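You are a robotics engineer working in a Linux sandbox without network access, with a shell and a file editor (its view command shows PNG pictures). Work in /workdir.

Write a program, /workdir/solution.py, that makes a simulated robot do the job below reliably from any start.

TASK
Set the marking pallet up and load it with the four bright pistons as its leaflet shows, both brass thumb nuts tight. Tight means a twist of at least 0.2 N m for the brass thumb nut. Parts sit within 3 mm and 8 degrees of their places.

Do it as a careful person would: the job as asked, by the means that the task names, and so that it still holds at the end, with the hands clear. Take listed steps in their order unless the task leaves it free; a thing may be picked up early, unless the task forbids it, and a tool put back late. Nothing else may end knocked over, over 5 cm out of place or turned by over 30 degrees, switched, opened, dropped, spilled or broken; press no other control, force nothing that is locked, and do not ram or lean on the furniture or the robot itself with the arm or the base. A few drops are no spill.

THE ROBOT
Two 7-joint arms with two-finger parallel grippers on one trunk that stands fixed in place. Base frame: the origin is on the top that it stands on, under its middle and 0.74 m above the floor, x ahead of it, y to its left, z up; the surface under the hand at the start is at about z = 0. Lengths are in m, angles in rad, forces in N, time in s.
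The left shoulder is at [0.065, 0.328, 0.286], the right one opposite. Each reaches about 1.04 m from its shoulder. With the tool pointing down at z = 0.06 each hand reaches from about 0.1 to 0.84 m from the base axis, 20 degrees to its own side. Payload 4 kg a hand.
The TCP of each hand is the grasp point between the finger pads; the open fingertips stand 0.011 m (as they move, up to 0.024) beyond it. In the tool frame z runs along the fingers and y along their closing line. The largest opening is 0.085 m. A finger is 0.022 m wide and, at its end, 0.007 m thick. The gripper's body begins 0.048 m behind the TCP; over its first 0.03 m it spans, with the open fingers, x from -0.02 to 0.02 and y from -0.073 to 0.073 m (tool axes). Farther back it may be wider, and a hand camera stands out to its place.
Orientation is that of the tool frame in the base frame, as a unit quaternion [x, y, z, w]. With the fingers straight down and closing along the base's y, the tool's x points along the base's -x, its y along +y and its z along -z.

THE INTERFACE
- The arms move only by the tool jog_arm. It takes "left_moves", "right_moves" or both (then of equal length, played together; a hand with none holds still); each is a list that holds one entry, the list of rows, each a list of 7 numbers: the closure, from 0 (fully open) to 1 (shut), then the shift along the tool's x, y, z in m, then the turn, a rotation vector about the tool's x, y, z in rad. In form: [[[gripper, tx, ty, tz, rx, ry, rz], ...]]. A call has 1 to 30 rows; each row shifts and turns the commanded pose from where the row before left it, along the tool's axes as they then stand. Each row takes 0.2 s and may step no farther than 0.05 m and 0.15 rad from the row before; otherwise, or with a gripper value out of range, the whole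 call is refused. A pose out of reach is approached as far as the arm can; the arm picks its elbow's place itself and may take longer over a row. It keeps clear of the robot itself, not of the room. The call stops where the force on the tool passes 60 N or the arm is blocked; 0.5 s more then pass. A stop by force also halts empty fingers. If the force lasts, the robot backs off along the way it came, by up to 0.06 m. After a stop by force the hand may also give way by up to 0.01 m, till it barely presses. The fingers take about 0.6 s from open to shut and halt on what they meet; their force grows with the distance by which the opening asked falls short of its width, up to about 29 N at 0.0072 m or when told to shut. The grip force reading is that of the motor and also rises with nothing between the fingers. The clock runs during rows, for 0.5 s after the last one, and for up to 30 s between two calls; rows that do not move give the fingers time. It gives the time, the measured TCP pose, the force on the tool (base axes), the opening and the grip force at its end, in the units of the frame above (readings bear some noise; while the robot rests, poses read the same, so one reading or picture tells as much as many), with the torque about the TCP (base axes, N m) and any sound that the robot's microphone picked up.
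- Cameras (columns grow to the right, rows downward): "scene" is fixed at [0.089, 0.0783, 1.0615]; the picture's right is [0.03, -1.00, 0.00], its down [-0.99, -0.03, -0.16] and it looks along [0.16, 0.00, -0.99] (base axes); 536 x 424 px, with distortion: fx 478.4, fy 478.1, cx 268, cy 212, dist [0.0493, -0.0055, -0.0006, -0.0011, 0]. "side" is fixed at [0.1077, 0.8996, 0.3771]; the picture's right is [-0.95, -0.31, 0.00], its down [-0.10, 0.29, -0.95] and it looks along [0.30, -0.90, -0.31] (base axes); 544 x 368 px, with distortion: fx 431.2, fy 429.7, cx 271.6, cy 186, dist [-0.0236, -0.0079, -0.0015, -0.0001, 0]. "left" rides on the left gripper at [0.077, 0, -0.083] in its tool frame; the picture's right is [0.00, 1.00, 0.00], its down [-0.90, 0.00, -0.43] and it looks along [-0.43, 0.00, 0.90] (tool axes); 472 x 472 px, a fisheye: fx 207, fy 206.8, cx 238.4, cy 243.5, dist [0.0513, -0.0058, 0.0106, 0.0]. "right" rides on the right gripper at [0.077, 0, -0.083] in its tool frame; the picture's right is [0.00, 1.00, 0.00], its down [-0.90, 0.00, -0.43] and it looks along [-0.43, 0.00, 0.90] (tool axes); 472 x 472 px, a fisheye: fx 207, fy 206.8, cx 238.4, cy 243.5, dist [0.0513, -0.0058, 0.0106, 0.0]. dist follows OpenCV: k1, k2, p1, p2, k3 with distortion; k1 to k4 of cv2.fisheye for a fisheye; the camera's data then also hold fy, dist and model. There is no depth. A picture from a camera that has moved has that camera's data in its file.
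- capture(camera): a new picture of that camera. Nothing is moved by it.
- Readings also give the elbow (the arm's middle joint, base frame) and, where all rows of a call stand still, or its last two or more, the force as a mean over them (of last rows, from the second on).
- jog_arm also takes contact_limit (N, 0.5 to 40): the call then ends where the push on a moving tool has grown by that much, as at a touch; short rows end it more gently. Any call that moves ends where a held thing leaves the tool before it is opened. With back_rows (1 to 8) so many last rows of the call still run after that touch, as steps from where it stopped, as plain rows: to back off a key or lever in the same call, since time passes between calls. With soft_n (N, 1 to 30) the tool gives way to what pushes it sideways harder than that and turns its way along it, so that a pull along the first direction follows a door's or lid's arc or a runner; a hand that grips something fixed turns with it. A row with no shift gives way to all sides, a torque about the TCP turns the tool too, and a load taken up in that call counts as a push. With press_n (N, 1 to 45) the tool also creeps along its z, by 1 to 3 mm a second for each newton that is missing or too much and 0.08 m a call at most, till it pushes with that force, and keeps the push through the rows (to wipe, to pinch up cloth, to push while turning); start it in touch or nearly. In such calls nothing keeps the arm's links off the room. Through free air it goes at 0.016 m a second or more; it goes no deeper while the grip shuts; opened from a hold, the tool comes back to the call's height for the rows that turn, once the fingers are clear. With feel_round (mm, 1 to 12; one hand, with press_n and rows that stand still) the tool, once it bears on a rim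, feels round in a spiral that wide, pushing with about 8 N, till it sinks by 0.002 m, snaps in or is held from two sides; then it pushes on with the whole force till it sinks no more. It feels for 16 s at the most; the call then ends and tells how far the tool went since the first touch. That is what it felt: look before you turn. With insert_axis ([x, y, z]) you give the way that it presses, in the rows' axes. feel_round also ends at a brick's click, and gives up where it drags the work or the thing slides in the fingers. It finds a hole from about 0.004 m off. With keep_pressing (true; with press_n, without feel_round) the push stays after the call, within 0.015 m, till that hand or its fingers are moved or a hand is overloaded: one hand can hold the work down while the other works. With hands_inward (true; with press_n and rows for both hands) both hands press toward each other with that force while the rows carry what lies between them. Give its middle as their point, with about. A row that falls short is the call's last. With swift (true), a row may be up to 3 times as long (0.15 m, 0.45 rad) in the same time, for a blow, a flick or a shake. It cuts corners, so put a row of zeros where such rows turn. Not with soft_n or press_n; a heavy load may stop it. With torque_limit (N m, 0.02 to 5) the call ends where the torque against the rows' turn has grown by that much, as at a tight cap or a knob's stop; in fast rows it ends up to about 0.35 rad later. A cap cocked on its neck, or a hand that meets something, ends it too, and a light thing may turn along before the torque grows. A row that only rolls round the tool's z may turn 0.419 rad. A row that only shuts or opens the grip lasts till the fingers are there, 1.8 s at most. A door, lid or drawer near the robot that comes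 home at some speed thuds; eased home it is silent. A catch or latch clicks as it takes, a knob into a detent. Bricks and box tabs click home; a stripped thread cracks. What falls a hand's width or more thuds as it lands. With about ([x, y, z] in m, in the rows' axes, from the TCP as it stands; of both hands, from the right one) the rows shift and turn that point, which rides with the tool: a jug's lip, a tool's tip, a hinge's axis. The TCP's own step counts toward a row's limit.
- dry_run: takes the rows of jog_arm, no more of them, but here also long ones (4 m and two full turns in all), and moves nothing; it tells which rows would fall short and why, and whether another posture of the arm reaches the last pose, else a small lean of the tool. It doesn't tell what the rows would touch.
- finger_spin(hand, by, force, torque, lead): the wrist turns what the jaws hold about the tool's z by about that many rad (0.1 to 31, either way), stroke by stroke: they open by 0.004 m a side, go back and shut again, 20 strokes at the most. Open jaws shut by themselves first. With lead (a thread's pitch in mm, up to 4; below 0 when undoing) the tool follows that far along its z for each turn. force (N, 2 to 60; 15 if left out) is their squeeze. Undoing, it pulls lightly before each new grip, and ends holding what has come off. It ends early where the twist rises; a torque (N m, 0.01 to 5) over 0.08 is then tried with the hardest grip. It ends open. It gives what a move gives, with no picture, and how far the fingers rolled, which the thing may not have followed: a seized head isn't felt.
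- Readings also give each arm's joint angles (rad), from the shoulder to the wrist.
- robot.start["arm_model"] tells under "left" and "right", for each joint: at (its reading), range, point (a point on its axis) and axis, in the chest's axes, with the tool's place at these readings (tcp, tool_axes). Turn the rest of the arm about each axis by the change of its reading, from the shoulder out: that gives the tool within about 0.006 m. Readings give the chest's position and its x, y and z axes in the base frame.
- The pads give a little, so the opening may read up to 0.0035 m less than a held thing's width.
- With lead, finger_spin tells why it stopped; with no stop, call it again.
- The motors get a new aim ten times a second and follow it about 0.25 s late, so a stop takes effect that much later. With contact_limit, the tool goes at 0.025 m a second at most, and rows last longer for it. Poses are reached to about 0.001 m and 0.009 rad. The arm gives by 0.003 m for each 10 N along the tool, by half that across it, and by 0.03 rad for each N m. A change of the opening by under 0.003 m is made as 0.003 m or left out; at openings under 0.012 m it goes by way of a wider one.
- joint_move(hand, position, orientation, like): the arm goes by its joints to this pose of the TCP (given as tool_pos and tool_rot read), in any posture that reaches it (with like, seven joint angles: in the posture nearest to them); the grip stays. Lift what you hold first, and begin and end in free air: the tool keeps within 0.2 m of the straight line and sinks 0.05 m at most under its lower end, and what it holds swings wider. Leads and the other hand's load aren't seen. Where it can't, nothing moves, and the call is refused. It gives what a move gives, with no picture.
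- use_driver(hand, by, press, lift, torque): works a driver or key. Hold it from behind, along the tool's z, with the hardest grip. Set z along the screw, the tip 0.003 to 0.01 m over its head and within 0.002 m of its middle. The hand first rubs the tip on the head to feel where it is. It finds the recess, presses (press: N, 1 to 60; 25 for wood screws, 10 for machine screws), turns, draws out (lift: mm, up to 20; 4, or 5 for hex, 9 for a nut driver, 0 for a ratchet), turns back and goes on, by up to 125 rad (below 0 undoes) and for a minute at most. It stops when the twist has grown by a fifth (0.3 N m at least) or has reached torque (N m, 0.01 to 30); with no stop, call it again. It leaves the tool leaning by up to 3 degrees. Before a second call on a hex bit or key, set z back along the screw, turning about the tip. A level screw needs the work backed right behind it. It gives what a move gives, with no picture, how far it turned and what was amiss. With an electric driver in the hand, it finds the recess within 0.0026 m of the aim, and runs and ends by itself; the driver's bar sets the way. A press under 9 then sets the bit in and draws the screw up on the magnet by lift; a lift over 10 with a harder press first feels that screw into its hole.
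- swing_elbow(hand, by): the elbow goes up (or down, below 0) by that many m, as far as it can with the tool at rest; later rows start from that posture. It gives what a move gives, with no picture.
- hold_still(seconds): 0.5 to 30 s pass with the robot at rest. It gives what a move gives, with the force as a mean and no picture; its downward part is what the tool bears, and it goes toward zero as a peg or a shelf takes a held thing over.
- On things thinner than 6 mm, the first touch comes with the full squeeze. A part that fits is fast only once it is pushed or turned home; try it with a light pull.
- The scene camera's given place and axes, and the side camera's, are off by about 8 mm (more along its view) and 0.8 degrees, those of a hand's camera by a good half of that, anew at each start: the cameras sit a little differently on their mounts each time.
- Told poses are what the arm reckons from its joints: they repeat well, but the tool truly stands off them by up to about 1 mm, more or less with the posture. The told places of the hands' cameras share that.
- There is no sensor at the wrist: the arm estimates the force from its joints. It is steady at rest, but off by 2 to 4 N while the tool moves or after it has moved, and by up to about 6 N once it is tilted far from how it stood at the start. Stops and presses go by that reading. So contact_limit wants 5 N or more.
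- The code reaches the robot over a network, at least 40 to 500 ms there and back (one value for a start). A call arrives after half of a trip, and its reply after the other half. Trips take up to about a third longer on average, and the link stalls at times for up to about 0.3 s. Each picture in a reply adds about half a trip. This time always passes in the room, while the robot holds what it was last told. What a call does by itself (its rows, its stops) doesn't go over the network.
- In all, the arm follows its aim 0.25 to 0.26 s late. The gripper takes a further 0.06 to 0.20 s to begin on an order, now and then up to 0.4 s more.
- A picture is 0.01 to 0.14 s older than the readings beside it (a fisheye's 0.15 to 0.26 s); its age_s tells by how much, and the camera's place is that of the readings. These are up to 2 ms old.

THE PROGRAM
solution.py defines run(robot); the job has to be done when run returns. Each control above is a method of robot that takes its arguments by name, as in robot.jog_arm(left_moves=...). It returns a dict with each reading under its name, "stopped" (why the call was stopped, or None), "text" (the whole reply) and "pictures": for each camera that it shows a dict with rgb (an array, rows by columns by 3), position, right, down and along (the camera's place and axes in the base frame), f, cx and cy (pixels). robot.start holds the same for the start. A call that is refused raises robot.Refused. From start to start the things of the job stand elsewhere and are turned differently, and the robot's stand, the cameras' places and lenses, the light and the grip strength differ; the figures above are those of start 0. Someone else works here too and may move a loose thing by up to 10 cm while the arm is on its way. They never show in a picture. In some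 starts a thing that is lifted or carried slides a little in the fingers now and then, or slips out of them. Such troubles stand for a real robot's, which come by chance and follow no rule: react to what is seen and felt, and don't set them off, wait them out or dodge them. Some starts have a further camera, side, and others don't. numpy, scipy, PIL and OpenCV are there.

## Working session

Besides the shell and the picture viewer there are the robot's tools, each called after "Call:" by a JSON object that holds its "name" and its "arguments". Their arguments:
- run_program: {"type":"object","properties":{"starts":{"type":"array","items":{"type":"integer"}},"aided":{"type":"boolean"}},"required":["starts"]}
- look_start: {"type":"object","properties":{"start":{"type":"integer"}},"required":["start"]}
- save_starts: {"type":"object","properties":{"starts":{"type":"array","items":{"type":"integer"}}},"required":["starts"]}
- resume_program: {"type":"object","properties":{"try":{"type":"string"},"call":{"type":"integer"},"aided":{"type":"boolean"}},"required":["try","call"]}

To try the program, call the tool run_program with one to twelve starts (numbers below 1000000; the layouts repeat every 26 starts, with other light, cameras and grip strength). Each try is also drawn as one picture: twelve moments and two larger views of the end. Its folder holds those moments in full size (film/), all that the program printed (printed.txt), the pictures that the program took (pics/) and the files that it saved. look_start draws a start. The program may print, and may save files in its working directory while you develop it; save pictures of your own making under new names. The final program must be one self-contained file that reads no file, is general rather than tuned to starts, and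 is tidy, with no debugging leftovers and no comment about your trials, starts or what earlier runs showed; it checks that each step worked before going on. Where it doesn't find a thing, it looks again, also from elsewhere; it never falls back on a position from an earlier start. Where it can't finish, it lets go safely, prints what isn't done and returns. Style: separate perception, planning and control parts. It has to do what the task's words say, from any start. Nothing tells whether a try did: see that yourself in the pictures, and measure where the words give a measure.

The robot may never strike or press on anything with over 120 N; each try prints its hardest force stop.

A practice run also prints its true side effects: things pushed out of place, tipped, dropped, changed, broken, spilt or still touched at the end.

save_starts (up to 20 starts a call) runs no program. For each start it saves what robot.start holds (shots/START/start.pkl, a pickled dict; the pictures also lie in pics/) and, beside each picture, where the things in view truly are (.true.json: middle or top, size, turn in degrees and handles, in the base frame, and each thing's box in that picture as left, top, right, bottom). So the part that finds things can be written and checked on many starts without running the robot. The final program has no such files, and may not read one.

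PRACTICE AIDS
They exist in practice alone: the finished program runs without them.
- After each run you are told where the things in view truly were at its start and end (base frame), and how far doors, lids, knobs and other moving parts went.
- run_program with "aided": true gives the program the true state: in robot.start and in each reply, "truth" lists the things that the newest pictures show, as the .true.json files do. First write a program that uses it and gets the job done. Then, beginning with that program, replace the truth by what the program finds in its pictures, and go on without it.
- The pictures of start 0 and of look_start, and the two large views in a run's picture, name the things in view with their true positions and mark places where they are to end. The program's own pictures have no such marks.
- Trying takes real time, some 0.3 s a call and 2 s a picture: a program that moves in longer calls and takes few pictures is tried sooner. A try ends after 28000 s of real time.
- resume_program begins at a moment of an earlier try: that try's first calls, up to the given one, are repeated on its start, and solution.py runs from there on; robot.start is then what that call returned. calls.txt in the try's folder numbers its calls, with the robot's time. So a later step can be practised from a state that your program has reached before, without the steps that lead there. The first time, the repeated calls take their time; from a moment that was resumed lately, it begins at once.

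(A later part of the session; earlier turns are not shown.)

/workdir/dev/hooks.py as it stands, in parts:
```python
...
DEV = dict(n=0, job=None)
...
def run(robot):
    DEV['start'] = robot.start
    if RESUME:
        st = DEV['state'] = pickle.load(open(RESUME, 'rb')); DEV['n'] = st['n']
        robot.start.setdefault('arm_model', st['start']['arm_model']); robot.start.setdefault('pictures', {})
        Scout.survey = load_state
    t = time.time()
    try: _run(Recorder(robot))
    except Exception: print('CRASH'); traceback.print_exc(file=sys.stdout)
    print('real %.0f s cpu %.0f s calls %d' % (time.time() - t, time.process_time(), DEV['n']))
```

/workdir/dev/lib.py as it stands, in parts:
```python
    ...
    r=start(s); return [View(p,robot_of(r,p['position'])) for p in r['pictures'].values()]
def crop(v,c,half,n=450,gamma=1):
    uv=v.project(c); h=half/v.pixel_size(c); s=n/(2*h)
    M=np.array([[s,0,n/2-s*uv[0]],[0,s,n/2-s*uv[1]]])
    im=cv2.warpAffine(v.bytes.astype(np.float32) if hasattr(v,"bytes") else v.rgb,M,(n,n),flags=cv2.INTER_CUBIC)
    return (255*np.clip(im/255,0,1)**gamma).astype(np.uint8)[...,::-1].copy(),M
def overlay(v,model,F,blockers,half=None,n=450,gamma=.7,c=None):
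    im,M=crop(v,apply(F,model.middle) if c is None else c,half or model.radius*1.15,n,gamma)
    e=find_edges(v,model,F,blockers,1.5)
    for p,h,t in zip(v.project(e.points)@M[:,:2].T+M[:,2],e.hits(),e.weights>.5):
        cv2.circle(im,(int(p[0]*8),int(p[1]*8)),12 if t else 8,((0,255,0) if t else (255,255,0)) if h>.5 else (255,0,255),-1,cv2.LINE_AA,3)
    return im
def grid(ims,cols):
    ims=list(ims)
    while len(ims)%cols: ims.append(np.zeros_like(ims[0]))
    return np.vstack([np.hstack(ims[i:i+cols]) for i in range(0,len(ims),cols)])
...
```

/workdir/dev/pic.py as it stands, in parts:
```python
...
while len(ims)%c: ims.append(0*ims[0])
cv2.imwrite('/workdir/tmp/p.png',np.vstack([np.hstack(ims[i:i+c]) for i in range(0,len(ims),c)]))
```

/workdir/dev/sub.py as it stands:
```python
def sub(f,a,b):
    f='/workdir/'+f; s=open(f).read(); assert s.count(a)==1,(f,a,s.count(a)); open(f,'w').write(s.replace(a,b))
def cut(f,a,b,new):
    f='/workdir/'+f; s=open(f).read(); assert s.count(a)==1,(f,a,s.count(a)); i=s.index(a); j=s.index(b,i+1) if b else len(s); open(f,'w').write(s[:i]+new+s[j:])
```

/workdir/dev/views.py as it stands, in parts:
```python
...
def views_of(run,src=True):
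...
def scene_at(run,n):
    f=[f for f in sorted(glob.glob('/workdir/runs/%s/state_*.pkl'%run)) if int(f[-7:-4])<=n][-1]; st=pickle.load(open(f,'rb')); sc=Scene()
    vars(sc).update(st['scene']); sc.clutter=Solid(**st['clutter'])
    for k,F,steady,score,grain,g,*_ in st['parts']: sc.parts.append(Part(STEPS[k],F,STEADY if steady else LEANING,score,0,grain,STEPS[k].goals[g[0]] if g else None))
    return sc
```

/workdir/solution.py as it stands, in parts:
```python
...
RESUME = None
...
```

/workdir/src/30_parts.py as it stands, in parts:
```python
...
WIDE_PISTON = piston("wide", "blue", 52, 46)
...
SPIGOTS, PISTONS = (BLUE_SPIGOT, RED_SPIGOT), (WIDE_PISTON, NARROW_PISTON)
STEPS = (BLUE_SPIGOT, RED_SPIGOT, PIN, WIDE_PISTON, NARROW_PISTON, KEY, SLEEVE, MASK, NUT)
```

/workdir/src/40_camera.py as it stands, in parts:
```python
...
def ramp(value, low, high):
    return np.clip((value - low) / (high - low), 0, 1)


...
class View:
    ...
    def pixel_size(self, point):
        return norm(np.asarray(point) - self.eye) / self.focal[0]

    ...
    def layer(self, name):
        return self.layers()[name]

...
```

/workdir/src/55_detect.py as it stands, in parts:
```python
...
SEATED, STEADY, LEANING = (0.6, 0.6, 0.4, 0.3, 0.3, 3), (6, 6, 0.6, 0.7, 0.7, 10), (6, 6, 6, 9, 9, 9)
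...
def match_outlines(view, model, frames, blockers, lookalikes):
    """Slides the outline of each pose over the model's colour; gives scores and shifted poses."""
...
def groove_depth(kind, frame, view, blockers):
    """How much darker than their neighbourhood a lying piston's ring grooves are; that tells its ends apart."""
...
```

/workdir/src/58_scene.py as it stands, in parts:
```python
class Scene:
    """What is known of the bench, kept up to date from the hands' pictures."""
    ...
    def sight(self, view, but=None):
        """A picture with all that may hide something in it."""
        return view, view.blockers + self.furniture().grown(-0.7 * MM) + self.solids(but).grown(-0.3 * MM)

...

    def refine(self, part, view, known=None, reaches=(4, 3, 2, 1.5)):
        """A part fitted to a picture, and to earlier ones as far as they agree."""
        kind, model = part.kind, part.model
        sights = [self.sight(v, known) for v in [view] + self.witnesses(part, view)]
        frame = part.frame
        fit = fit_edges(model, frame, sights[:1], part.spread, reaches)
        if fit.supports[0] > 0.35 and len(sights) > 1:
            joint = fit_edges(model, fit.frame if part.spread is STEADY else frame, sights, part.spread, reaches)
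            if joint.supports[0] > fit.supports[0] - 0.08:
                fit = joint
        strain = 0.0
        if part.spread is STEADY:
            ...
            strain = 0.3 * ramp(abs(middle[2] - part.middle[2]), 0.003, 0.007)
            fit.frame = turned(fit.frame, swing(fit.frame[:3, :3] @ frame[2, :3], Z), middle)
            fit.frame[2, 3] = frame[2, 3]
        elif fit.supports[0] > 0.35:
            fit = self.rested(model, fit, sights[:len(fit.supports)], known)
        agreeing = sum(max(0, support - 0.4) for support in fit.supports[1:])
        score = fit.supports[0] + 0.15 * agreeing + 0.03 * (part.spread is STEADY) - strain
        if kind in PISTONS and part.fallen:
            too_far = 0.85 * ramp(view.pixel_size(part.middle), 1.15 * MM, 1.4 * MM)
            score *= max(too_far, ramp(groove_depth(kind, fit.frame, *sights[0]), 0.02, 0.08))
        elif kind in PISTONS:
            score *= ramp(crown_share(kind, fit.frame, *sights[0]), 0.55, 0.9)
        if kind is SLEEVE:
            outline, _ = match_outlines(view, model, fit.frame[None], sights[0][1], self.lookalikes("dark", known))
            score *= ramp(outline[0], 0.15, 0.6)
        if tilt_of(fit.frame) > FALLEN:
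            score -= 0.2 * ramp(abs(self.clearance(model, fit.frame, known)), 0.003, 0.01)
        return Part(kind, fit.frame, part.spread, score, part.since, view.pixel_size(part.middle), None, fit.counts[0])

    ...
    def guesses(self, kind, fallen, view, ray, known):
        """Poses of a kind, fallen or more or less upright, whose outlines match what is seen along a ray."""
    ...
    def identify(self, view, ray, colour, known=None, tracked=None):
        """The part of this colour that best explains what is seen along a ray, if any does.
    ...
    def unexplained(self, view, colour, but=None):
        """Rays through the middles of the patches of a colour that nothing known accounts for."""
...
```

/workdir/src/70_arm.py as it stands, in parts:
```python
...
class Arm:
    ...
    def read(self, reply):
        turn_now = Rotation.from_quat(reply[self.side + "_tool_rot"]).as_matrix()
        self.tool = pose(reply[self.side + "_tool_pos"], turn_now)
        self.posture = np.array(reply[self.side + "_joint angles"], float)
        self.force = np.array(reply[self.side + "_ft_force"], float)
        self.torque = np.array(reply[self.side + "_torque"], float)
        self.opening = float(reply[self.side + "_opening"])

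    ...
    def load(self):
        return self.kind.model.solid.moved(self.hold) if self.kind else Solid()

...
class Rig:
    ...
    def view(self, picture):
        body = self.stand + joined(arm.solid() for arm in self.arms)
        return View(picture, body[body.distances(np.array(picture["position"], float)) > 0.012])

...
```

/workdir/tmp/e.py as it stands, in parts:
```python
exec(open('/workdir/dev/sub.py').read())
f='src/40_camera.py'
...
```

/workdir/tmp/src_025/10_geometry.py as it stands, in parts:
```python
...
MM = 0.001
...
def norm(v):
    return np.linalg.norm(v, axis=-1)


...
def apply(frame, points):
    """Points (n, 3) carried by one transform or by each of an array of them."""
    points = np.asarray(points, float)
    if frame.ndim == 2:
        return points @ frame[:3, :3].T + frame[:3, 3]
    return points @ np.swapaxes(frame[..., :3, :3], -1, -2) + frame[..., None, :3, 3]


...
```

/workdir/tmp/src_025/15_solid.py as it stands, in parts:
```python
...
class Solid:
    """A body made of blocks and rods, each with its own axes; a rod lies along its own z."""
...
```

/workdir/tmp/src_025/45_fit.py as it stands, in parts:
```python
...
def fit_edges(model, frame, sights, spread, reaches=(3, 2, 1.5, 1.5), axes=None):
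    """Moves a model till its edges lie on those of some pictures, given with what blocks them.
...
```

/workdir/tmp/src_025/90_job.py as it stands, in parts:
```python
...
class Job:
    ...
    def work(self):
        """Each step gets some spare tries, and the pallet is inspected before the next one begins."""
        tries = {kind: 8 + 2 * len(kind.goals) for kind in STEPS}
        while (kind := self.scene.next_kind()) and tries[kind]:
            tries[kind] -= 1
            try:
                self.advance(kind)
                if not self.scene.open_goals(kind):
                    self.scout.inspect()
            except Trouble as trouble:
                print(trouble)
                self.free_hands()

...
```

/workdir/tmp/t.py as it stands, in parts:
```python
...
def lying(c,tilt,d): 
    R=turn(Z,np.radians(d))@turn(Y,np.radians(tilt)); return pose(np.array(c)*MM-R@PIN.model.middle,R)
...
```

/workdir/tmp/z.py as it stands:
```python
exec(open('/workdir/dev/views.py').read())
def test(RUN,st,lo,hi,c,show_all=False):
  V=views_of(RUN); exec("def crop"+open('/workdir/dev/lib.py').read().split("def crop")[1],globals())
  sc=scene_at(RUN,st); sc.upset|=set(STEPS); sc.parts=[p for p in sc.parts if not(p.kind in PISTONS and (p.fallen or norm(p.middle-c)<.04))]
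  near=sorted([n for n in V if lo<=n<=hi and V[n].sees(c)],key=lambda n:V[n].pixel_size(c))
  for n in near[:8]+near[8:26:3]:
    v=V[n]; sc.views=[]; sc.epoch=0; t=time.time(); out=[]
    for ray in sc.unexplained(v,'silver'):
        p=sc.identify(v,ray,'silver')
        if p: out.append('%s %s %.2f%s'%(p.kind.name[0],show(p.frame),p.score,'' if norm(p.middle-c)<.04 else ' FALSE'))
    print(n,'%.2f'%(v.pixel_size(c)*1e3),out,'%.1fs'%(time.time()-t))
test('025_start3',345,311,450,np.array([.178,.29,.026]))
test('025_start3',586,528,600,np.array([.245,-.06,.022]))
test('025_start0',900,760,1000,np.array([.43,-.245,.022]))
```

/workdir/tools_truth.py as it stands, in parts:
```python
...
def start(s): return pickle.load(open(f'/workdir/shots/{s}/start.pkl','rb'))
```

```bash
cd /workdir && cat > tmp/z2.py <<'E'
exec(open('/workdir/dev/views.py').read())
V=views_of('025_start3'); exec("def crop"+open('/workdir/dev/lib.py').read().split("def crop")[1],globals())
ims=[];ims2=[]
for n,c in [(432,(.178,.29,.026)),(370,(.178,.29,.026)),(359,(.178,.29,.026)),(425,(.178,.29,.026)),(583,(.245,-.06,.022)),(557,(.245,-.06,.022))]:
    v=V[n]; im,M=crop(v,np.array(c),.06,260,.8); cv2.putText(im,str(n),(5,20),0,.6,(0,0,255),2); ims.append(im)
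    ims2.append(cv2.cvtColor((255*cv2.warpAffine(v.layer('silver').astype(np.float32),M,(260,260))).astype(np.uint8),cv2.COLOR_GRAY2BGR))
cv2.imwrite('/workdir/tmp/p.png',grid(ims+ims2,6))
E
python3 tmp/z2.py
```

```text
(no output)
```

View /workdir/tmp/p.png

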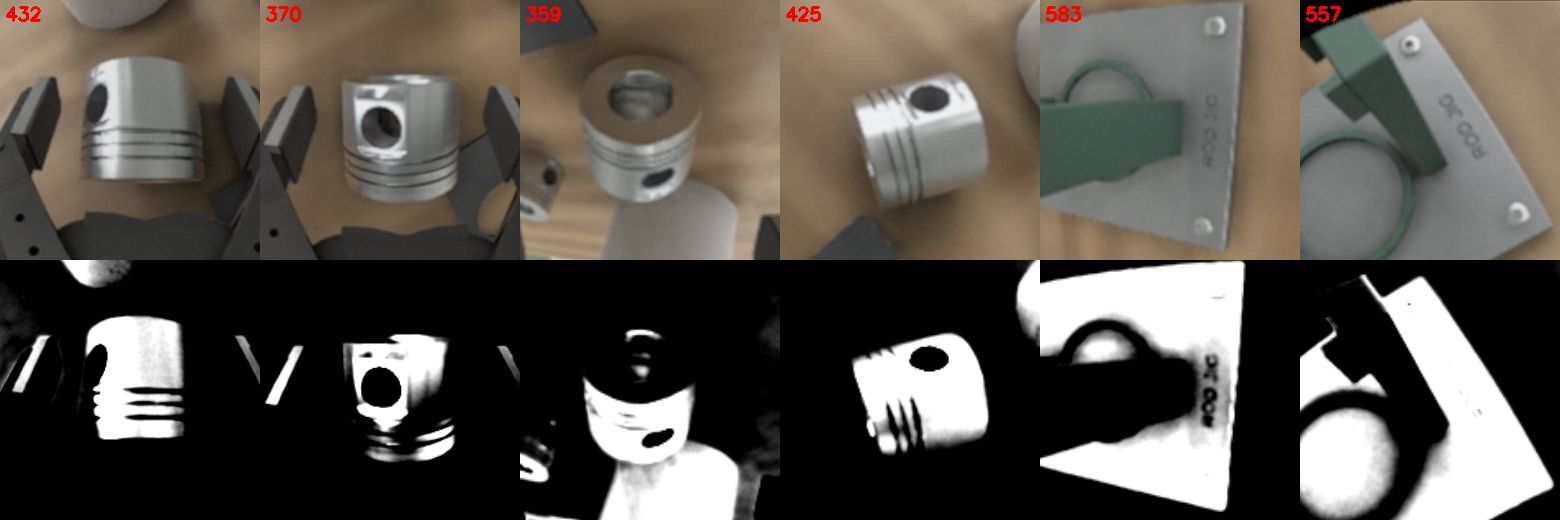

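```bash
cd /workdir && cat > tmp/z2.py <<'E'
exec(open('/workdir/dev/views.py').read())
V=views_of('025_start3'); exec("def crop"+open('/workdir/dev/lib.py').read().split("def crop")[1],globals())
sc=scene_at('025_start3',345); sc.upset|=set(STEPS); c=np.array([.178,.29,.026]); k=WIDE_PISTON
sc.parts=[p for p in sc.parts if not(p.kind in PISTONS and (p.fallen or norm(p.middle-c)<.04))]
v=V[355]; p=[sc.identify(v,r,'silver') for r in sc.unexplained(v,'silver')]; F=[q for q in p if q and q.fallen][0].frame
ims=[]
for n in [432,370,351,425,318,359,378,342,429,375]:
    v=V[n]; s=sc.sight(v); fit=fit_edges(k.lying,F,[s],STEADY,(4,3,2,1.5)); mid=apply(F,k.lying.middle)
    rays=[r for r in sc.unexplained(v,'silver') if norm(np.cross(r,mid-v.eye))<.04]
    g=[[round(float(o),2) for o,f in sc.guesses(k,True,v,r,None)][:4] for r in rays]
    print(n,'sup %.2f'%fit.support,'d',(1e3*(apply(fit.frame,k.lying.middle)-mid)).round(1),'groove %.3f'%groove_depth(k,fit.frame,*s),'outline %.2f'%match_outlines(v,k.lying,fit.frame[None],s[1],Solid())[0][0],g)
    ims.append(overlay(v,k.lying,fit.frame,s[1],n=300))
cv2.imwrite('/workdir/tmp/p.png',grid(ims,5))
E
python3 tmp/z2.py
```

```text
432 sup 0.38 d [ 0.6 -0.3  0.1] groove 0.176 outline 0.61 [[0.62, 0.62, 0.57, 0.57]]
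370 sup 0.47 d [ 0.3 -0.7  0.5] groove 0.155 outline 0.42 [[0.4, 0.4, 0.36, 0.36], []]
351 sup 0.43 d [ 0.5 -0.3  0.4] groove 0.166 outline 0.36 [[], [], []]
425 sup 0.61 d [-1.   0.6 -1. ] groove 0.131 outline 0.69 [[0.73, 0.73, 0.67, 0.67]]
318 sup 0.65 d [ 0.3 -0.7  0. ] groove 0.105 outline 0.70 [[0.7, 0.7, 0.67, 0.67]]
359 sup 0.53 d [ 0.1 -0.6  0.4] groove 0.031 outline 0.30 [[]]
378 sup 0.50 d [-0.4 -0.3  0.1] groove 0.059 outline 0.29 [[0.42, 0.42, 0.39, 0.39]]
342 sup 0.51 d [-0.5 -0.2  0.2] groove 0.046 outline 0.30 [[0.41, 0.41, 0.38, 0.38]]
429 sup 0.50 d [ 0.4 -0.7  0.2] groove 0.164 outline 0.49 [[0.56, 0.56, 0.52, 0.52]]
375 sup 0.60 d [-0.8  0.4 -0.6] groove 0.096 outline 0.76 [[0.79, 0.79, 0.76, 0.76]]
```

View /workdir/tmp/p.png

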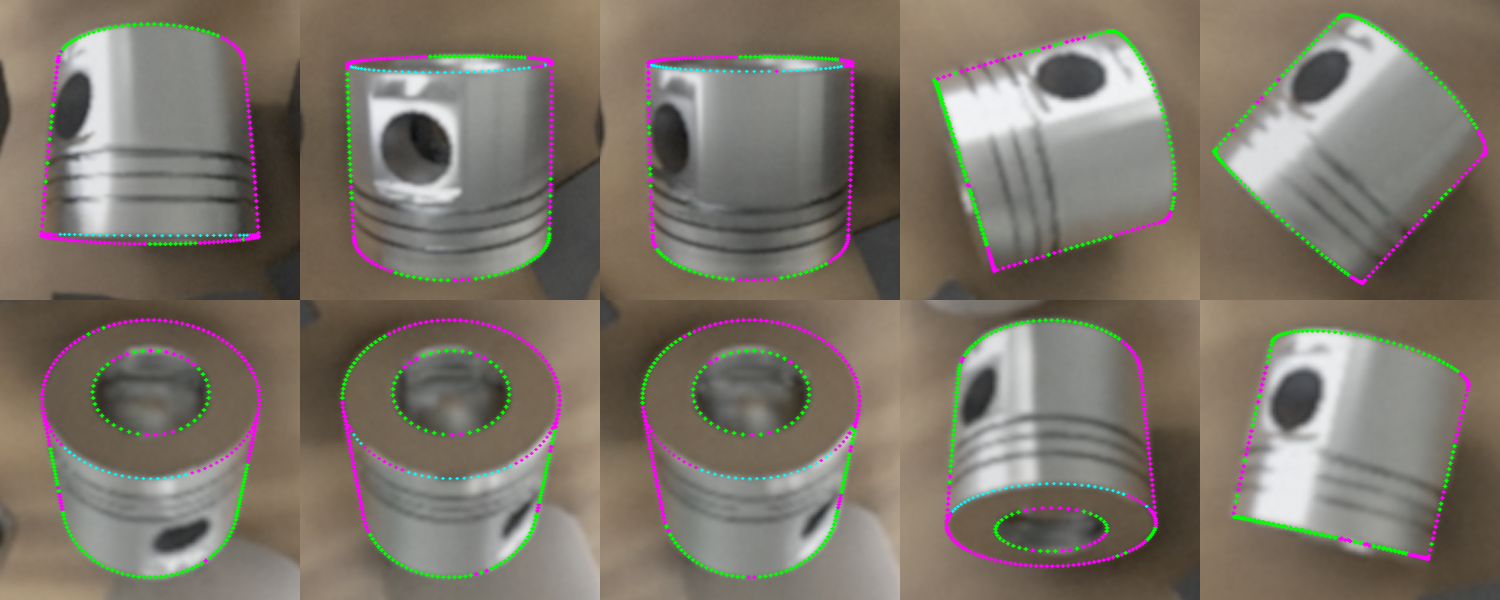

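```bash
cd /workdir && cat > tmp/ed.py <<'E'
exec(open('/workdir/dev/sub.py').read())
f='src/58_scene.py'
cut(f,'''            too_far = 0.85''','        elif kind in PISTONS','''            depth, too_far = groove_depth(kind, fit.frame, *sights[0]), ramp(view.pixel_size(part.middle) / MM, 1.15, 1.4)
            score = score * max(0.9 * too_far, ramp(depth, 0.01, 0.03)) + 0.35 * ramp(depth, 0.01, 0.06)
''')
E
python3 tmp/ed.py; sed -i '$d' tmp/z.py; python3 tmp/z.py | head -14; grep -n "DROP\|GIVE UP\|found no way" runs/025_start1/printed.txt runs/025_start7/printed.txt | cut -c1-100 | uniq -f3 | while IFS=: read f l r; do echo "$f $(head -$l $f | grep -o '#[0-9]*' | tail -1) ref$(head -$l $f | grep -c REFUSED) $r"; done; ls runs/025_start7/state* runs/025_start1/state* | tr '\n' ' ' | sed 's#runs/025_start##g; s/.pkl//g; s#/state##g'
```

```text
432 0.57 ['n (-31.7 475.0 0.0) yaw 0.3 tilt 0.0 0.52 FALSE', 'w (156.6 302.0 25.7) yaw 61.7 tilt 90.0 0.66'] 1.8s
370 0.59 ['w (160.4 303.8 25.7) yaw 71.3 tilt 90.0 0.55'] 0.5s
351 0.60 [] 0.6s
425 0.76 ['w (157.2 304.6 25.7) yaw 62.7 tilt 90.0 0.78'] 1.1s
318 0.79 ['w (159.6 305.1 25.7) yaw 62.2 tilt 90.0 0.92'] 0.8s
359 0.81 [] 0.9s
378 0.82 [] 0.5s
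342 0.83 [] 0.6s
429 0.84 ['w (-25.0 491.8 -0.0) yaw -0.3 tilt 0.0 0.53 FALSE'] 1.2s
375 0.90 ['w (158.5 306.1 25.7) yaw 62.6 tilt 90.0 0.90', 'n (218.7 -17.0 21.7) yaw 90.0 tilt 90.0 0.54 FALSE', 'n (285.5 -4.8 0.0) yaw 1.5 tilt 0.0 0.54 FALSE'] 2.1s
355 0.91 ['w (159.4 306.1 25.7) yaw 61.5 tilt 90.0 0.96', 'w (281.4 3.8 -0.0) yaw 0.1 tilt 0.0 0.50 FALSE'] 1.1s
401 1.90 [] 1.3s
557 0.83 ['n (287.4 -49.6 0.0) yaw -0.4 tilt 0.0 0.50 FALSE'] 1.2s
583 0.83 [] 1.2s
runs/025_start1/printed.txt #59 ref0 == DROP blue spigot (210.8 552.9 118.1) yaw -69.5 tilt 1.8
runs/025_start1/printed.txt #121 ref0 == DROP red spigot (271.0 447.4 101.4) yaw -0.5 tilt 5.6
runs/025_start1/printed.txt #183 ref0 == DROP index pin (218.9 366.0 118.9) yaw 2.8 tilt 10.2
runs/025_start1/printed.txt #223 ref0 == DROP index pin (164.9 297.6 118.8) yaw -1.5 tilt 2.2
runs/025_start1/printed.txt #289 ref1   #289 REFUSED joint_move it found no way there; nothing moved
runs/025_start1/printed.txt #387 ref1 == DROP wide piston (248.5 72.3 95.5) yaw -50.8 tilt 3.0
runs/025_start1/printed.txt #455 ref1 == DROP narrow piston (151.1 161.3 100.0) yaw 37.2 tilt 2.8
runs/025_start1/printed.txt #518 ref1 == DROP key (459.2 407.9 44.2) yaw 94.4 tilt 4.3
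runs/025_start1/printed.txt #532 ref1 found no way to bring the key to its place
runs/025_start1/printed.txt #613 ref1 == GIVE UP key
runs/025_start1/printed.txt #631 ref1 == DROP spacer sleeve (453.5 543.3 112.5) yaw 3.7 tilt 3.3
runs/025_start1/printed.txt #706 ref1 == DROP mask plate (452.3 35.2 109.8) yaw 86.4 tilt 3.9
runs/025_start1/printed.txt #749 ref1 == DROP thumb nut (500.1 544.7 103.3) yaw 5.0 tilt 12.4
runs/025_start1/printed.txt #808 ref1 found no way to bring the thumb nut to its place
runs/025_start1/printed.txt #871 ref1 == GIVE UP thumb nut
runs/025_start7/printed.txt #35 ref0 == DROP blue spigot (85.4 196.5 122.6) yaw -93.7 tilt 2.1
runs/025_start7/printed.txt #43 ref0 found no way to bring the blue spigot to its place
runs/025_start7/printed.txt #153 ref0 == GIVE UP blue spigot
1_049 1_061 1_085 1_112 1_123 1_148 1_174 1_185 1_214 1_225 1_254 1_280 1_302 1_342 1_377 1_389 1_418 1_446 1_457 1_480 1_509 1_520 1_532 1_541 1_550 1_559 1_568 1_577 1_586 1_595 1_604 1_613 1_633 1_656 1_664 1_697 1_708 1_737 1_751 1_774 1_790 1_799 1_805 1_808 1_817 1_826 1_835 1_844 1_853 1_862 7_026 7_037 7_043 7_053 7_063 7_073 7_083 7_093 7_103 7_113 7_123 7_133 7_143 
```

```bash
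cd /workdir && cat build.py; cat > dev/callno.py <<'E'
"""python3 dev/callno.py RUN N: the number in calls.txt of my call N"""
import sys,re
L=open('/workdir/runs/%s/printed.txt'%sys.argv[1]).read().split('\n'); n=int(sys.argv[2]); k=0; last=None
for l in L:
    m=re.match(r'  #(\d+) (.*)',l)
    if m and int(m[1])<=n and 'REFUSED' not in l: k+=1; last=l
C=[l for l in open('/workdir/runs/%s/calls.txt'%sys.argv[1])]
print(last[:140]); print(*[c[:100].rstrip() for c in C if re.match(r'\s*(%d|%d|%d)\b'%(k-1,k,k+1),c)],sep='\n'); print('count',k)
E
python3 dev/callno.py 025_start1 520; python3 dev/callno.py 025_start1 751; python3 dev/callno.py 025_start7 37; python3 dev/callno.py 025_start3 312; ls runs/025_start3/state_3*
```

```text
import glob,sys
def source(): return "\n\n".join(open(f).read() for f in sorted(glob.glob('/workdir/src/*.py')))
if __name__=='__main__':
    s=source(); a=sys.argv[1:]
    if a and a[0]=='dev':
        s+="\nRESUME = %r\n"%(a[1] if len(a)>1 and a[1]!='-' else None)+open('/workdir/dev/hooks.py').read()
        if len(a)>2: s+=open(a[2]).read()
    compile(s,'solution.py','exec'); open('/workdir/solution.py','w').write(s); print(len(s.split('\n')),'lines')
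  #520 r jog_a  [461.9 400.3  93.3] e[ 0.2 -0.1  0.5] F[ 2.  -2.2 -0.4] op 0.0 t 1232 
518 1230.9 s jog_arm
519 1232.0 s jog_arm
520 1237.2 s joint_move
count 519
  #751 l jog_a  [493.5 545.3 132.3] e[ 0.2  0.2 -0.4] F[-1.1 -0.1 -0.5] op 0.0 t 1761 
749 1759.7 s jog_arm
750 1760.9 s jog_arm
751 1765.7 s joint_move
count 750
  #37 l jog_a  [ 85.4 186.5 162.2] e[ 0.3  0.3 -0. ] F[ 0.7 -0.8  0. ] op 0.0 t 126 
36 125.3 s jog_arm
37 126.4 s jog_arm
38 135.1 s joint_move
count 37
  #312 l jog_a  [183.3 298.8 160. ] e[-0.2  0.4 -0.5] F[-0.4 -2.   1.2] op 0.0 t 703 
311 701.5 s jog_arm
312 702.9 s jog_arm
313 712.7 s joint_move
count 312
runs/025_start3/state_312.pkl
runs/025_start3/state_339.pkl
runs/025_start3/state_342.pkl
runs/025_start3/state_352.pkl
runs/025_start3/state_359.pkl
runs/025_start3/state_371.pkl
runs/025_start3/state_378.pkl
runs/025_start3/state_390.pkl
```

```bash
cd /workdir && cat > tmp/ed.py <<'E'
exec(open('/workdir/dev/sub.py').read())
sub('dev/hooks.py',"st = DEV['state'] = pickle.load(open(RESUME, 'rb')); DEV['n'] = st['n']",
"""sts = [pickle.load(open(f if f[0] == '/' else '/workdir/runs/%s/state_%03d.pkl' % (f.split(':')[0], int(f.split(':')[1])), 'rb')) for f in RESUME.split(',')]
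        st = DEV['state'] = min(sts, key=lambda st: sum(norm(a['aim'][:3, 3] - robot.start[s + '_tool_pos']) for s, a in st['arms'].items())); DEV['n'] = st['n']""")
f='src/58_scene.py'
sub(f,'''    def refine(self, part, view, known=None, reaches=(4, 3, 2, 1.5)):
        """A part fitted to a picture, and to earlier ones as far as they agree."""
        kind, model = part.kind, part.model
''','''    def refine(self, part, view, known=None):
        """A part fitted to a picture, and to earlier ones as far as they agree."""
        kind, model = part.kind, part.model
        reaches = (9, 6) * (model is kind.lying) + (4, 3, 2, 1.5)
''')
sub('src/90_job.py','8 + 2 * len(kind.goals)','12 + 2 * len(kind.goals)')
sub('dev/drop.py','8 + 2 * len(kind.goals)','12 + 2 * len(kind.goals)')
E
python3 tmp/ed.py; cat > dev/only.py <<'E'


# ---------------- dev test: stops after the first kind ----------------
_next = Scene.next_kind
def next_kind(sc):
    kind = _next(sc)
    return kind if DEV.setdefault('only', kind) is kind else None
Scene.next_kind = next_kind
E
python3 tmp/z.py | head -11;  python3 build.py dev 025_start1:520,025_start1:751,025_start7:37,025_start3:312,025_start0:332 dev/only.py; python3 dev/callno.py 025_start0 332 | tail -1
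```

```text
432 0.57 ['n (-31.7 475.0 0.0) yaw 0.3 tilt 0.0 0.52 FALSE', 'w (159.9 305.5 25.7) yaw 62.1 tilt 90.0 0.69'] 3.0s
370 0.59 ['w (161.2 304.0 25.7) yaw 67.5 tilt 90.0 0.55'] 0.7s
351 0.60 [] 1.0s
425 0.76 ['w (158.2 306.3 25.7) yaw 62.6 tilt 90.0 0.90'] 1.7s
318 0.79 ['w (159.6 305.1 25.7) yaw 62.2 tilt 90.0 0.92'] 1.2s
359 0.81 [] 1.3s
378 0.82 [] 0.8s
342 0.83 [] 0.9s
429 0.84 ['w (-25.0 491.8 -0.0) yaw -0.3 tilt 0.0 0.53 FALSE', 'w (154.8 306.2 25.7) yaw 63.9 tilt 90.0 0.60'] 1.7s
375 0.90 ['w (158.5 306.1 25.7) yaw 62.6 tilt 90.0 0.91', 'n (257.6 -17.0 21.7) yaw -90.0 tilt 90.0 0.54 FALSE', 'n (285.5 -4.8 0.0) yaw 1.5 tilt 0.0 0.54 FALSE'] 3.2s
355 0.91 ['w (159.4 306.0 25.7) yaw 61.5 tilt 90.0 0.96', 'w (281.4 3.8 -0.0) yaw 0.1 tilt 0.0 0.50 FALSE'] 1.6s
2951 lines
count 332
```

Call:
{"name": "resume_program", "arguments": {"try": "025_start7", "call": 37}}

```text
start 7: the program ran to its end; ended at 530 s after 174 calls; force stops 0; side effects: none; picture: runs/026_start7/film.png
truly, at the start (base frame, m): marking pallet middle [0.287, 0.07, 0.045], turned -89.0 degrees; blue spigot middle [0.05, 0.209, 0.017], turned -84.0 degrees; index pin middle [0.548, 0.337, 0.016], turned -101.0 degrees; wide bright piston middle [0.098, 0.025, 0.023], turned 175.0 degrees; red spigot middle [0.034, 0.113, 0.018], turned -118.0 degrees; index pin middle [0.457, 0.15, 0.016], turned -116.0 degrees; narrow bright piston middle [0.255, -0.166, 0.02], turned 2.0 degrees; red spigot middle [0.259, 0.411, 0.023], turned 77.0 degrees; index pin middle [0.444, 0.107, 0.016], turned -9.0 degrees; narrow bright piston middle [0.162, -0.209, 0.02], turned -26.0 degrees; blue spigot middle [0.275, 0.251, 0.027], turned 0.0 degrees; index pin middle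 [0.326, 0.43, 0.016], turned 99.0 degrees; wide bright piston middle [0.194, -0.091, 0.023], turned -90.0 degrees; spacer sleeve middle [0.388, 0.37, 0.046], turned -90.0 degrees; spacer sleeve middle [0.388, 0.322, 0.046], turned -90.0 degrees; mask plate middle [0.407, -0.178, 0.013], turned -90.0 degrees
truly, at the end (base frame, m): marking pallet middle [0.287, 0.07, 0.045], turned -89.0 degrees; blue spigot middle [0.175, 0.178, 0.018], turned -94.0 degrees; index pin middle [0.548, 0.337, 0.016], turned -101.0 degrees; wide bright piston middle [0.098, 0.025, 0.023], turned 175.0 degrees; red spigot middle [0.034, 0.113, 0.018], turned -118.0 degrees; index pin middle [0.457, 0.15, 0.016], turned -116.0 degrees; narrow bright piston middle [0.255, -0.166, 0.02], turned 2.0 degrees; red spigot middle [0.259, 0.411, 0.023], turned 77.0 degrees; index pin middle [0.444, 0.107, 0.016], turned -9.0 degrees; narrow bright piston middle [0.162, -0.209, 0.02], turned -26.0 degrees; blue spigot middle [0.234, 0.108, 0.025], turned -89.0 degrees; index pin middle [0.326, 0.43, 0.016], turned 99.0 degrees; wide bright piston middle [0.194, -0.091, 0.023], turned -90.0 degrees; spacer sleeve middle [0.388, 0.37, 0.046], turned -90.0 degrees; spacer sleeve middle [0.388, 0.322, 0.046], turned -90.0 degrees; mask plate middle [0.407, -0.178, 0.013], turned -90.0 degrees
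90 l joint  [287.3 263.2 126.9] e F[ 0.3 -1.1 -0.3] op 85.3 t 496 
  #191 l jog_a  [287.4 263.1 126.9] e[ 0.1  0.2 -0.6] F[ 0.4 -1.2 -0.4] op 40.7 t 497 
  #192 capture
     focus blue spigot (274.7 262.9 20.0) yaw -0.1 tilt 0.0 sc 1.03 gr 0.94 S d [0.  0.1 0. ] r [-0.  -0.  -0.2]
  #193 l jog_a  [287.4 263.1 126.9] e[ 0.1  0.2 -0.6] F[ 0.4 -1.2 -0.4] op 40.7 t 500 
  #194 l jog_a {'contact_limit': 9} [276.9 262.7  58.1] e[-0.6 -0.2 -0.1] F[ 0.7 -0.6 -0.5] op 40.7 t 504 
  #195 capture
     focus blue spigot (274.7 262.7 20.0) yaw -0.1 tilt 0.0 sc 0.97 gr 0.64 S d [-0.  -0.2  0. ] r [-0. -0. -0.]
  #196 l jog_a  [277.2 262.7  58.2] e[-0.3 -0.2  0. ] F[ 0.6 -0.6 -0.4] op 14.7 t 506 
  #197 l jog_a  [277.2 263.6 167.7] e[-0.3  0.7 -0.5] F[ 0.9 -0.2 -3.4] op 14.7 t 508 
== PUT (245.9 109.0 18.0) yaw -88.7 tilt 0.0 cost 0.3
  #198 l joint  [245.3 107.  167.9] e F[-0.7 -0.9 -0.5] op 14.7 t 511 
  #199 l jog_a  [245.5 107.3 167.9] e[-0.4  0.5 -0.2] F[-0.8 -0.9 -0.6] op 14.7 t 512 
  #200 capture
     held sup 0.76 n 196 shift [-0.4  0.3 -0.3] rot [-0.3  0.  -0.2]
     pallet sup 0.97 n 579 d [-0.4  0.1  0.1] r [0.  0.1 0. ]
  #201 l jog_a  [246.2 106.2 168.4] e[ 0.1 -0.4  0.3] F[-0.4 -0.8 -1.5] op 14.7 t 513 
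  #202 l jog_a {'contact_limit': 12} [246.6 105.9  73. ] e[ 0.5 -0.7  0.3] F[-2.1 -0.7 -1.1] op 14.7 t 518 
  #203 capture
     held sup 0.82 n 195 shift [0.3 0.1 0.1] rot [-0.2  1.1  0.3]
     pallet sup 0.96 n 424 d [0.1 0.  0.5] r [ 0.   0.1 -0. ]
  #204 l jog_a  [246.9 105.5  68.4] e[ 0.8 -0.6  0.6] F[-0.7 -1.2 -0.5] op 14.7 t 519 
  #205 l jog_a {'contact_limit': 8} [246.5 106.   56.4] e[ 0.4 -0.1  2.6] F[-0.8 -0.2  4.6] op 14.7 t 520 
  #206 l jog_a  [246.5 106.   56.4] e[ 0.4 -0.1  2.6] F[-0.4 -1.3 -1. ] op 23.9 t 522 
  #207 l jog_a  [246.6 106.  103.9] e[ 0.5 -0.1  0.1] F[-0.3 -0.5 -0.5] op 23.9 t 524 
  #208 capture
     seated blue spigot (245.8 109.0 18.5) yaw -88.6 tilt 0.4 sc 0.77 gr 0.84 S vs release d [ 0.2 -0.1  0.5] r [0.  0.4 0.3] vs goal d [ 0.2 -0.1  0.5] r [0.  0.4 0.1]
     pallet sup 0.96 n 470 d [-0.1 -0.3  0.4] r [-0.1  0.2 -0. ]
  #209 l jog_a  [246.6 106.2 168.6] e[0.5 0.1 0.5] F[-0.7 -1.8 -1.2] op 23.9 t 525 
  #210 l joint  [438.2 279.6 321.3] e F[-0.8 -1.5 -0.6] op 23.9 t 528 
  #211 l joint  [374.8 549.8 497.5] e F[-0.7 -0.6 -1. ] op 23.9 t 530 
Not done: 1 x blue spigot, 2 x red spigot, 4 x index pin, 2 x wide piston, 2 x narrow piston, 1 x key, 2 x spacer sleeve, 1 x mask plate, 2 x thumb nut
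real 382 s cpu 214 s calls 211
```

Call:
{"name": "resume_program", "arguments": {"try": "025_start1", "call": 519}}

```text
start 1: the program ran to its end; ended at 1256 s after 11 calls; force stops 0; side effects: none; picture: runs/027_start1/film.png
truly, at the start (base frame, m): marking pallet middle [0.357, 0.253, 0.045], turned -88.0 degrees; blue spigot middle [0.172, 0.593, 0.017], turned -70.0 degrees; index pin middle [0.147, 0.311, 0.016], turned -54.0 degrees; wide bright piston middle [0.101, 0.038, 0.023], turned -102.0 degrees; red spigot middle [0.269, 0.437, 0.031], turned -1.0 degrees; index pin middle [0.57, 0.57, 0.016], turned 67.0 degrees; narrow bright piston middle [0.172, -0.052, 0.02], turned 172.0 degrees; red spigot middle [0.14, 0.491, 0.018], turned -33.0 degrees; index pin middle [0.489, 0.349, 0.016], turned -98.0 degrees; narrow bright piston middle [0.145, 0.164, 0.02], turned -139.0 degrees; blue spigot middle [0.339, 0.438, 0.027], turned -1.0 degrees; index pin middle [0.189, 0.393, 0.016], turned 109.0 degrees; wide bright piston middle [0.23, 0.047, 0.023], turned -46.0 degrees; spacer sleeve middle [0.454, 0.556, 0.046], turned -91.0 degrees; spacer sleeve middle [0.453, 0.508, 0.046], turned -91.0 degrees; mask plate middle [0.457, 0.022, 0.013], turned -90.0 degrees
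truly, at the end (base frame, m): marking pallet middle [0.357, 0.253, 0.045], turned -88.0 degrees; blue spigot middle [0.411, 0.215, 0.025], turned 92.0 degrees; index pin middle [0.273, 0.289, 0.024], turned -143.0 degrees; wide bright piston middle [0.315, 0.291, 0.047], turned 93.0 degrees; red spigot middle [0.41, 0.295, 0.029], turned 92.0 degrees; index pin middle [0.441, 0.215, 0.024], turned -97.0 degrees; narrow bright piston middle [0.351, 0.198, 0.045], turned -97.0 degrees; red spigot middle [0.304, 0.211, 0.029], turned -88.0 degrees; index pin middle [0.438, 0.296, 0.024], turned 114.0 degrees; narrow bright piston middle [0.191, -0.017, 0.02], turned -150.0 degrees; blue spigot middle [0.303, 0.291, 0.025], turned -88.0 degrees; index pin middle [0.276, 0.209, 0.024], turned 0.0 degrees; wide bright piston middle [0.399, 0.214, 0.047], turned -88.0 degrees; spacer sleeve middle [0.454, 0.556, 0.046], turned -91.0 degrees; spacer sleeve middle [0.453, 0.508, 0.046], turned -91.0 degrees; mask plate middle [0.457, 0.022, 0.013], turned -90.0 degrees
== STATE 520 key
== INSPECT
  #521 r joint  [433.6 154.6 153.5] e F[-0.6 -1.   0.2] op 0.0 t 1234 
  #522 r jog_a  [433.7 154.8 153.9] e[-0.2  0.1 -0.4] F[-0.6 -1.   0.1] op 85.1 t 1235 
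  #523 capture
  #524 r joint  [342.  356.8 168.8] e F[ 1.5  0.1 -1.9] op 85.1 t 1238 
  #525 r jog_a  [342.3 356.5 169.3] e[ 0.3  0.1 -0.2] F[ 0.9  1.  -1.5] op 85.1 t 1239 
  #526 capture
     pallet sup 0.96 n 282 d [-0.3 -0.   0.1] r [ 0.  0. -0.]
     pallet sup 0.96 n 281 d [-0.  -0.1  0.1] r [0. 0. 0.]
     + key (494.0 378.9 10.9) yaw 52.4 tilt 78.7 sc 0.81 gr 1.61 L
     + narrow piston (159.3 666.8 21.7) yaw -74.2 tilt 90.0 sc 0.73 gr 1.99 S bore 0.0
  #527 r joint  [461.7 290.2 112.6] e F[-0.8 -0.3 -0.5] op 85.1 t 1247 
  #528 r jog_a  [461.6 290.3 112.8] e[-0.3 -0.2  0.4] F[-0.8 -0.3 -0.5] op 85.1 t 1248 
  #529 capture
  #530 r joint  [ 579.6 -297.9  417. ] e F[-0.7 -1.  -0.8] op 85.1 t 1253 
  #531 r joint  [ 308.3 -623.4  498. ] e F[2.2 0.7 0.5] op 85.1 t 1256 
Not done: 2 x narrow piston, 1 x key, 2 x spacer sleeve, 1 x mask plate, 2 x thumb nut
real 16 s cpu 5 s calls 531
```

```bash
cd /workdir && ls && wc -l src/* && cat dev/brief.sh && cat dev/only.py && cat dev/drop.py
```

```text
build.py
dev
pics
runs
shots
solution.py
src
start0
tmp
tools_truth.py
    18 src/00_head.py
   101 src/10_geometry.py
   160 src/15_solid.py
    95 src/20_chain.py
    47 src/25_hand.py
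   197 src/30_parts.py
   138 src/40_camera.py
   136 src/45_fit.py
    14 src/47_calibrate.py
   121 src/50_layout.py
   166 src/55_detect.py
    55 src/56_ground.py
   408 src/58_scene.py
   128 src/60_space.py
   318 src/65_planner.py
   152 src/70_arm.py
   163 src/75_scout.py
   306 src/80_handler.py
    79 src/90_job.py
  2802 total
#!/bin/bash
# very brief log: picks, drops, troubles
grep -v "^  #\|^     \|== PUT\|== STATE\|== INSPECT\|^  File\|^    \|== SPIN\|== mount\|== SURVEY" runs/$1/printed.txt | sed 's/== //; s/ yaw / y/; s/ tilt / t/; s/ sc / s/; s/ gr [0-9.]*//' | cut -c1-${2:-130} | uniq -c | sed 's/^ *1 //'


# ---------------- dev test: stops after the first kind ----------------
_next = Scene.next_kind
def next_kind(sc):
    kind = _next(sc)
    return kind if DEV.setdefault('only', kind) is kind else None
Scene.next_kind = next_kind


# ---------------- dev test: opens the fingers now and then after a lift, to practise picking up fallen parts ----------------
QUOTA = {BLUE_SPIGOT: 1, RED_SPIGOT: 1, PIN: 2, WIDE_PISTON: 1, NARROW_PISTON: 1, KEY: 1, SLEEVE: 1, MASK: 1, NUT: 2}
_take = Handler.take
def take(h, part):
    if 'rng' not in DEV: DEV['rng'] = np.random.default_rng(int(abs(h.scene.pallet[0, 3]) * 1e7) + DEV.get('seed', 0))
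    rng, kind, fresh = DEV['rng'], part.kind, not part.fallen and DEV.get('just') is not part.kind
    targets = _take(h, part)
    DEV['just'] = None
    if QUOTA[kind] and fresh:
        QUOTA[kind] -= 1; DEV['just'] = kind
        arm = h.scout.arm
        way = unit((h.scene.pallet - arm.tool)[:3, 3] * [1, 1, 0]) * rng.uniform(0, 0.05) + rng.normal(0, 0.004, 3) - rng.uniform(0, 0.03) * Z
        arm.jog(shifted(arm.aim, way) @ pose(matrix=rotation(rng.normal(0, 0.06, 3))), contact_limit=12)
        print('== DROP', kind.name, show(arm.tool @ arm.hold))
        arm.set_opening(arm.opening + 0.006); arm.set_opening(0)
        DEV['refund'] = 1
        h.scout.check_load(arm)
    return targets
Handler.take = take
GIVEN_UP = []
_open = Scene.open_goals
Scene.open_goals = lambda sc, kind: [] if kind in GIVEN_UP else _open(sc, kind)
def work(j):
    tries = {kind: 12 + 2 * len(kind.goals) for kind in STEPS}
    while kind := j.scene.next_kind():
        if not tries[kind]:
            print('== GIVE UP', kind.name); GIVEN_UP.append(kind)
            if kind in SPIGOTS or kind in (SLEEVE, MASK): return
            continue
        tries[kind] -= 1
        try:
            j.advance(kind)
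            if not j.scene.open_goals(kind): j.scout.inspect()
        except Trouble as trouble:
            print(trouble); j.free_hands()
        tries[kind] += DEV.pop('refund', 0)
Job.work = work
```

```bash
cd /workdir && ls -d */ | head -50; dev/brief.sh 026_start7 | cut -c1-260 | head -80
```

```text
dev/
pics/
runs/
shots/
src/
start0/
tmp/
     15 found no way to bring the blue spigot to its place
PICK blue spigot (274.7 262.9 20.0) y0.1 t0.0 s0.92 S left cost 1.0 pitch 8 grip 0 goal 0.3s
Not done: 1 x blue spigot, 2 x red spigot, 4 x index pin, 2 x wide piston, 2 x narrow piston, 1 x key, 2 x spacer sleeve, 1 x mask
real 382 s cpu 214 s calls 211
```

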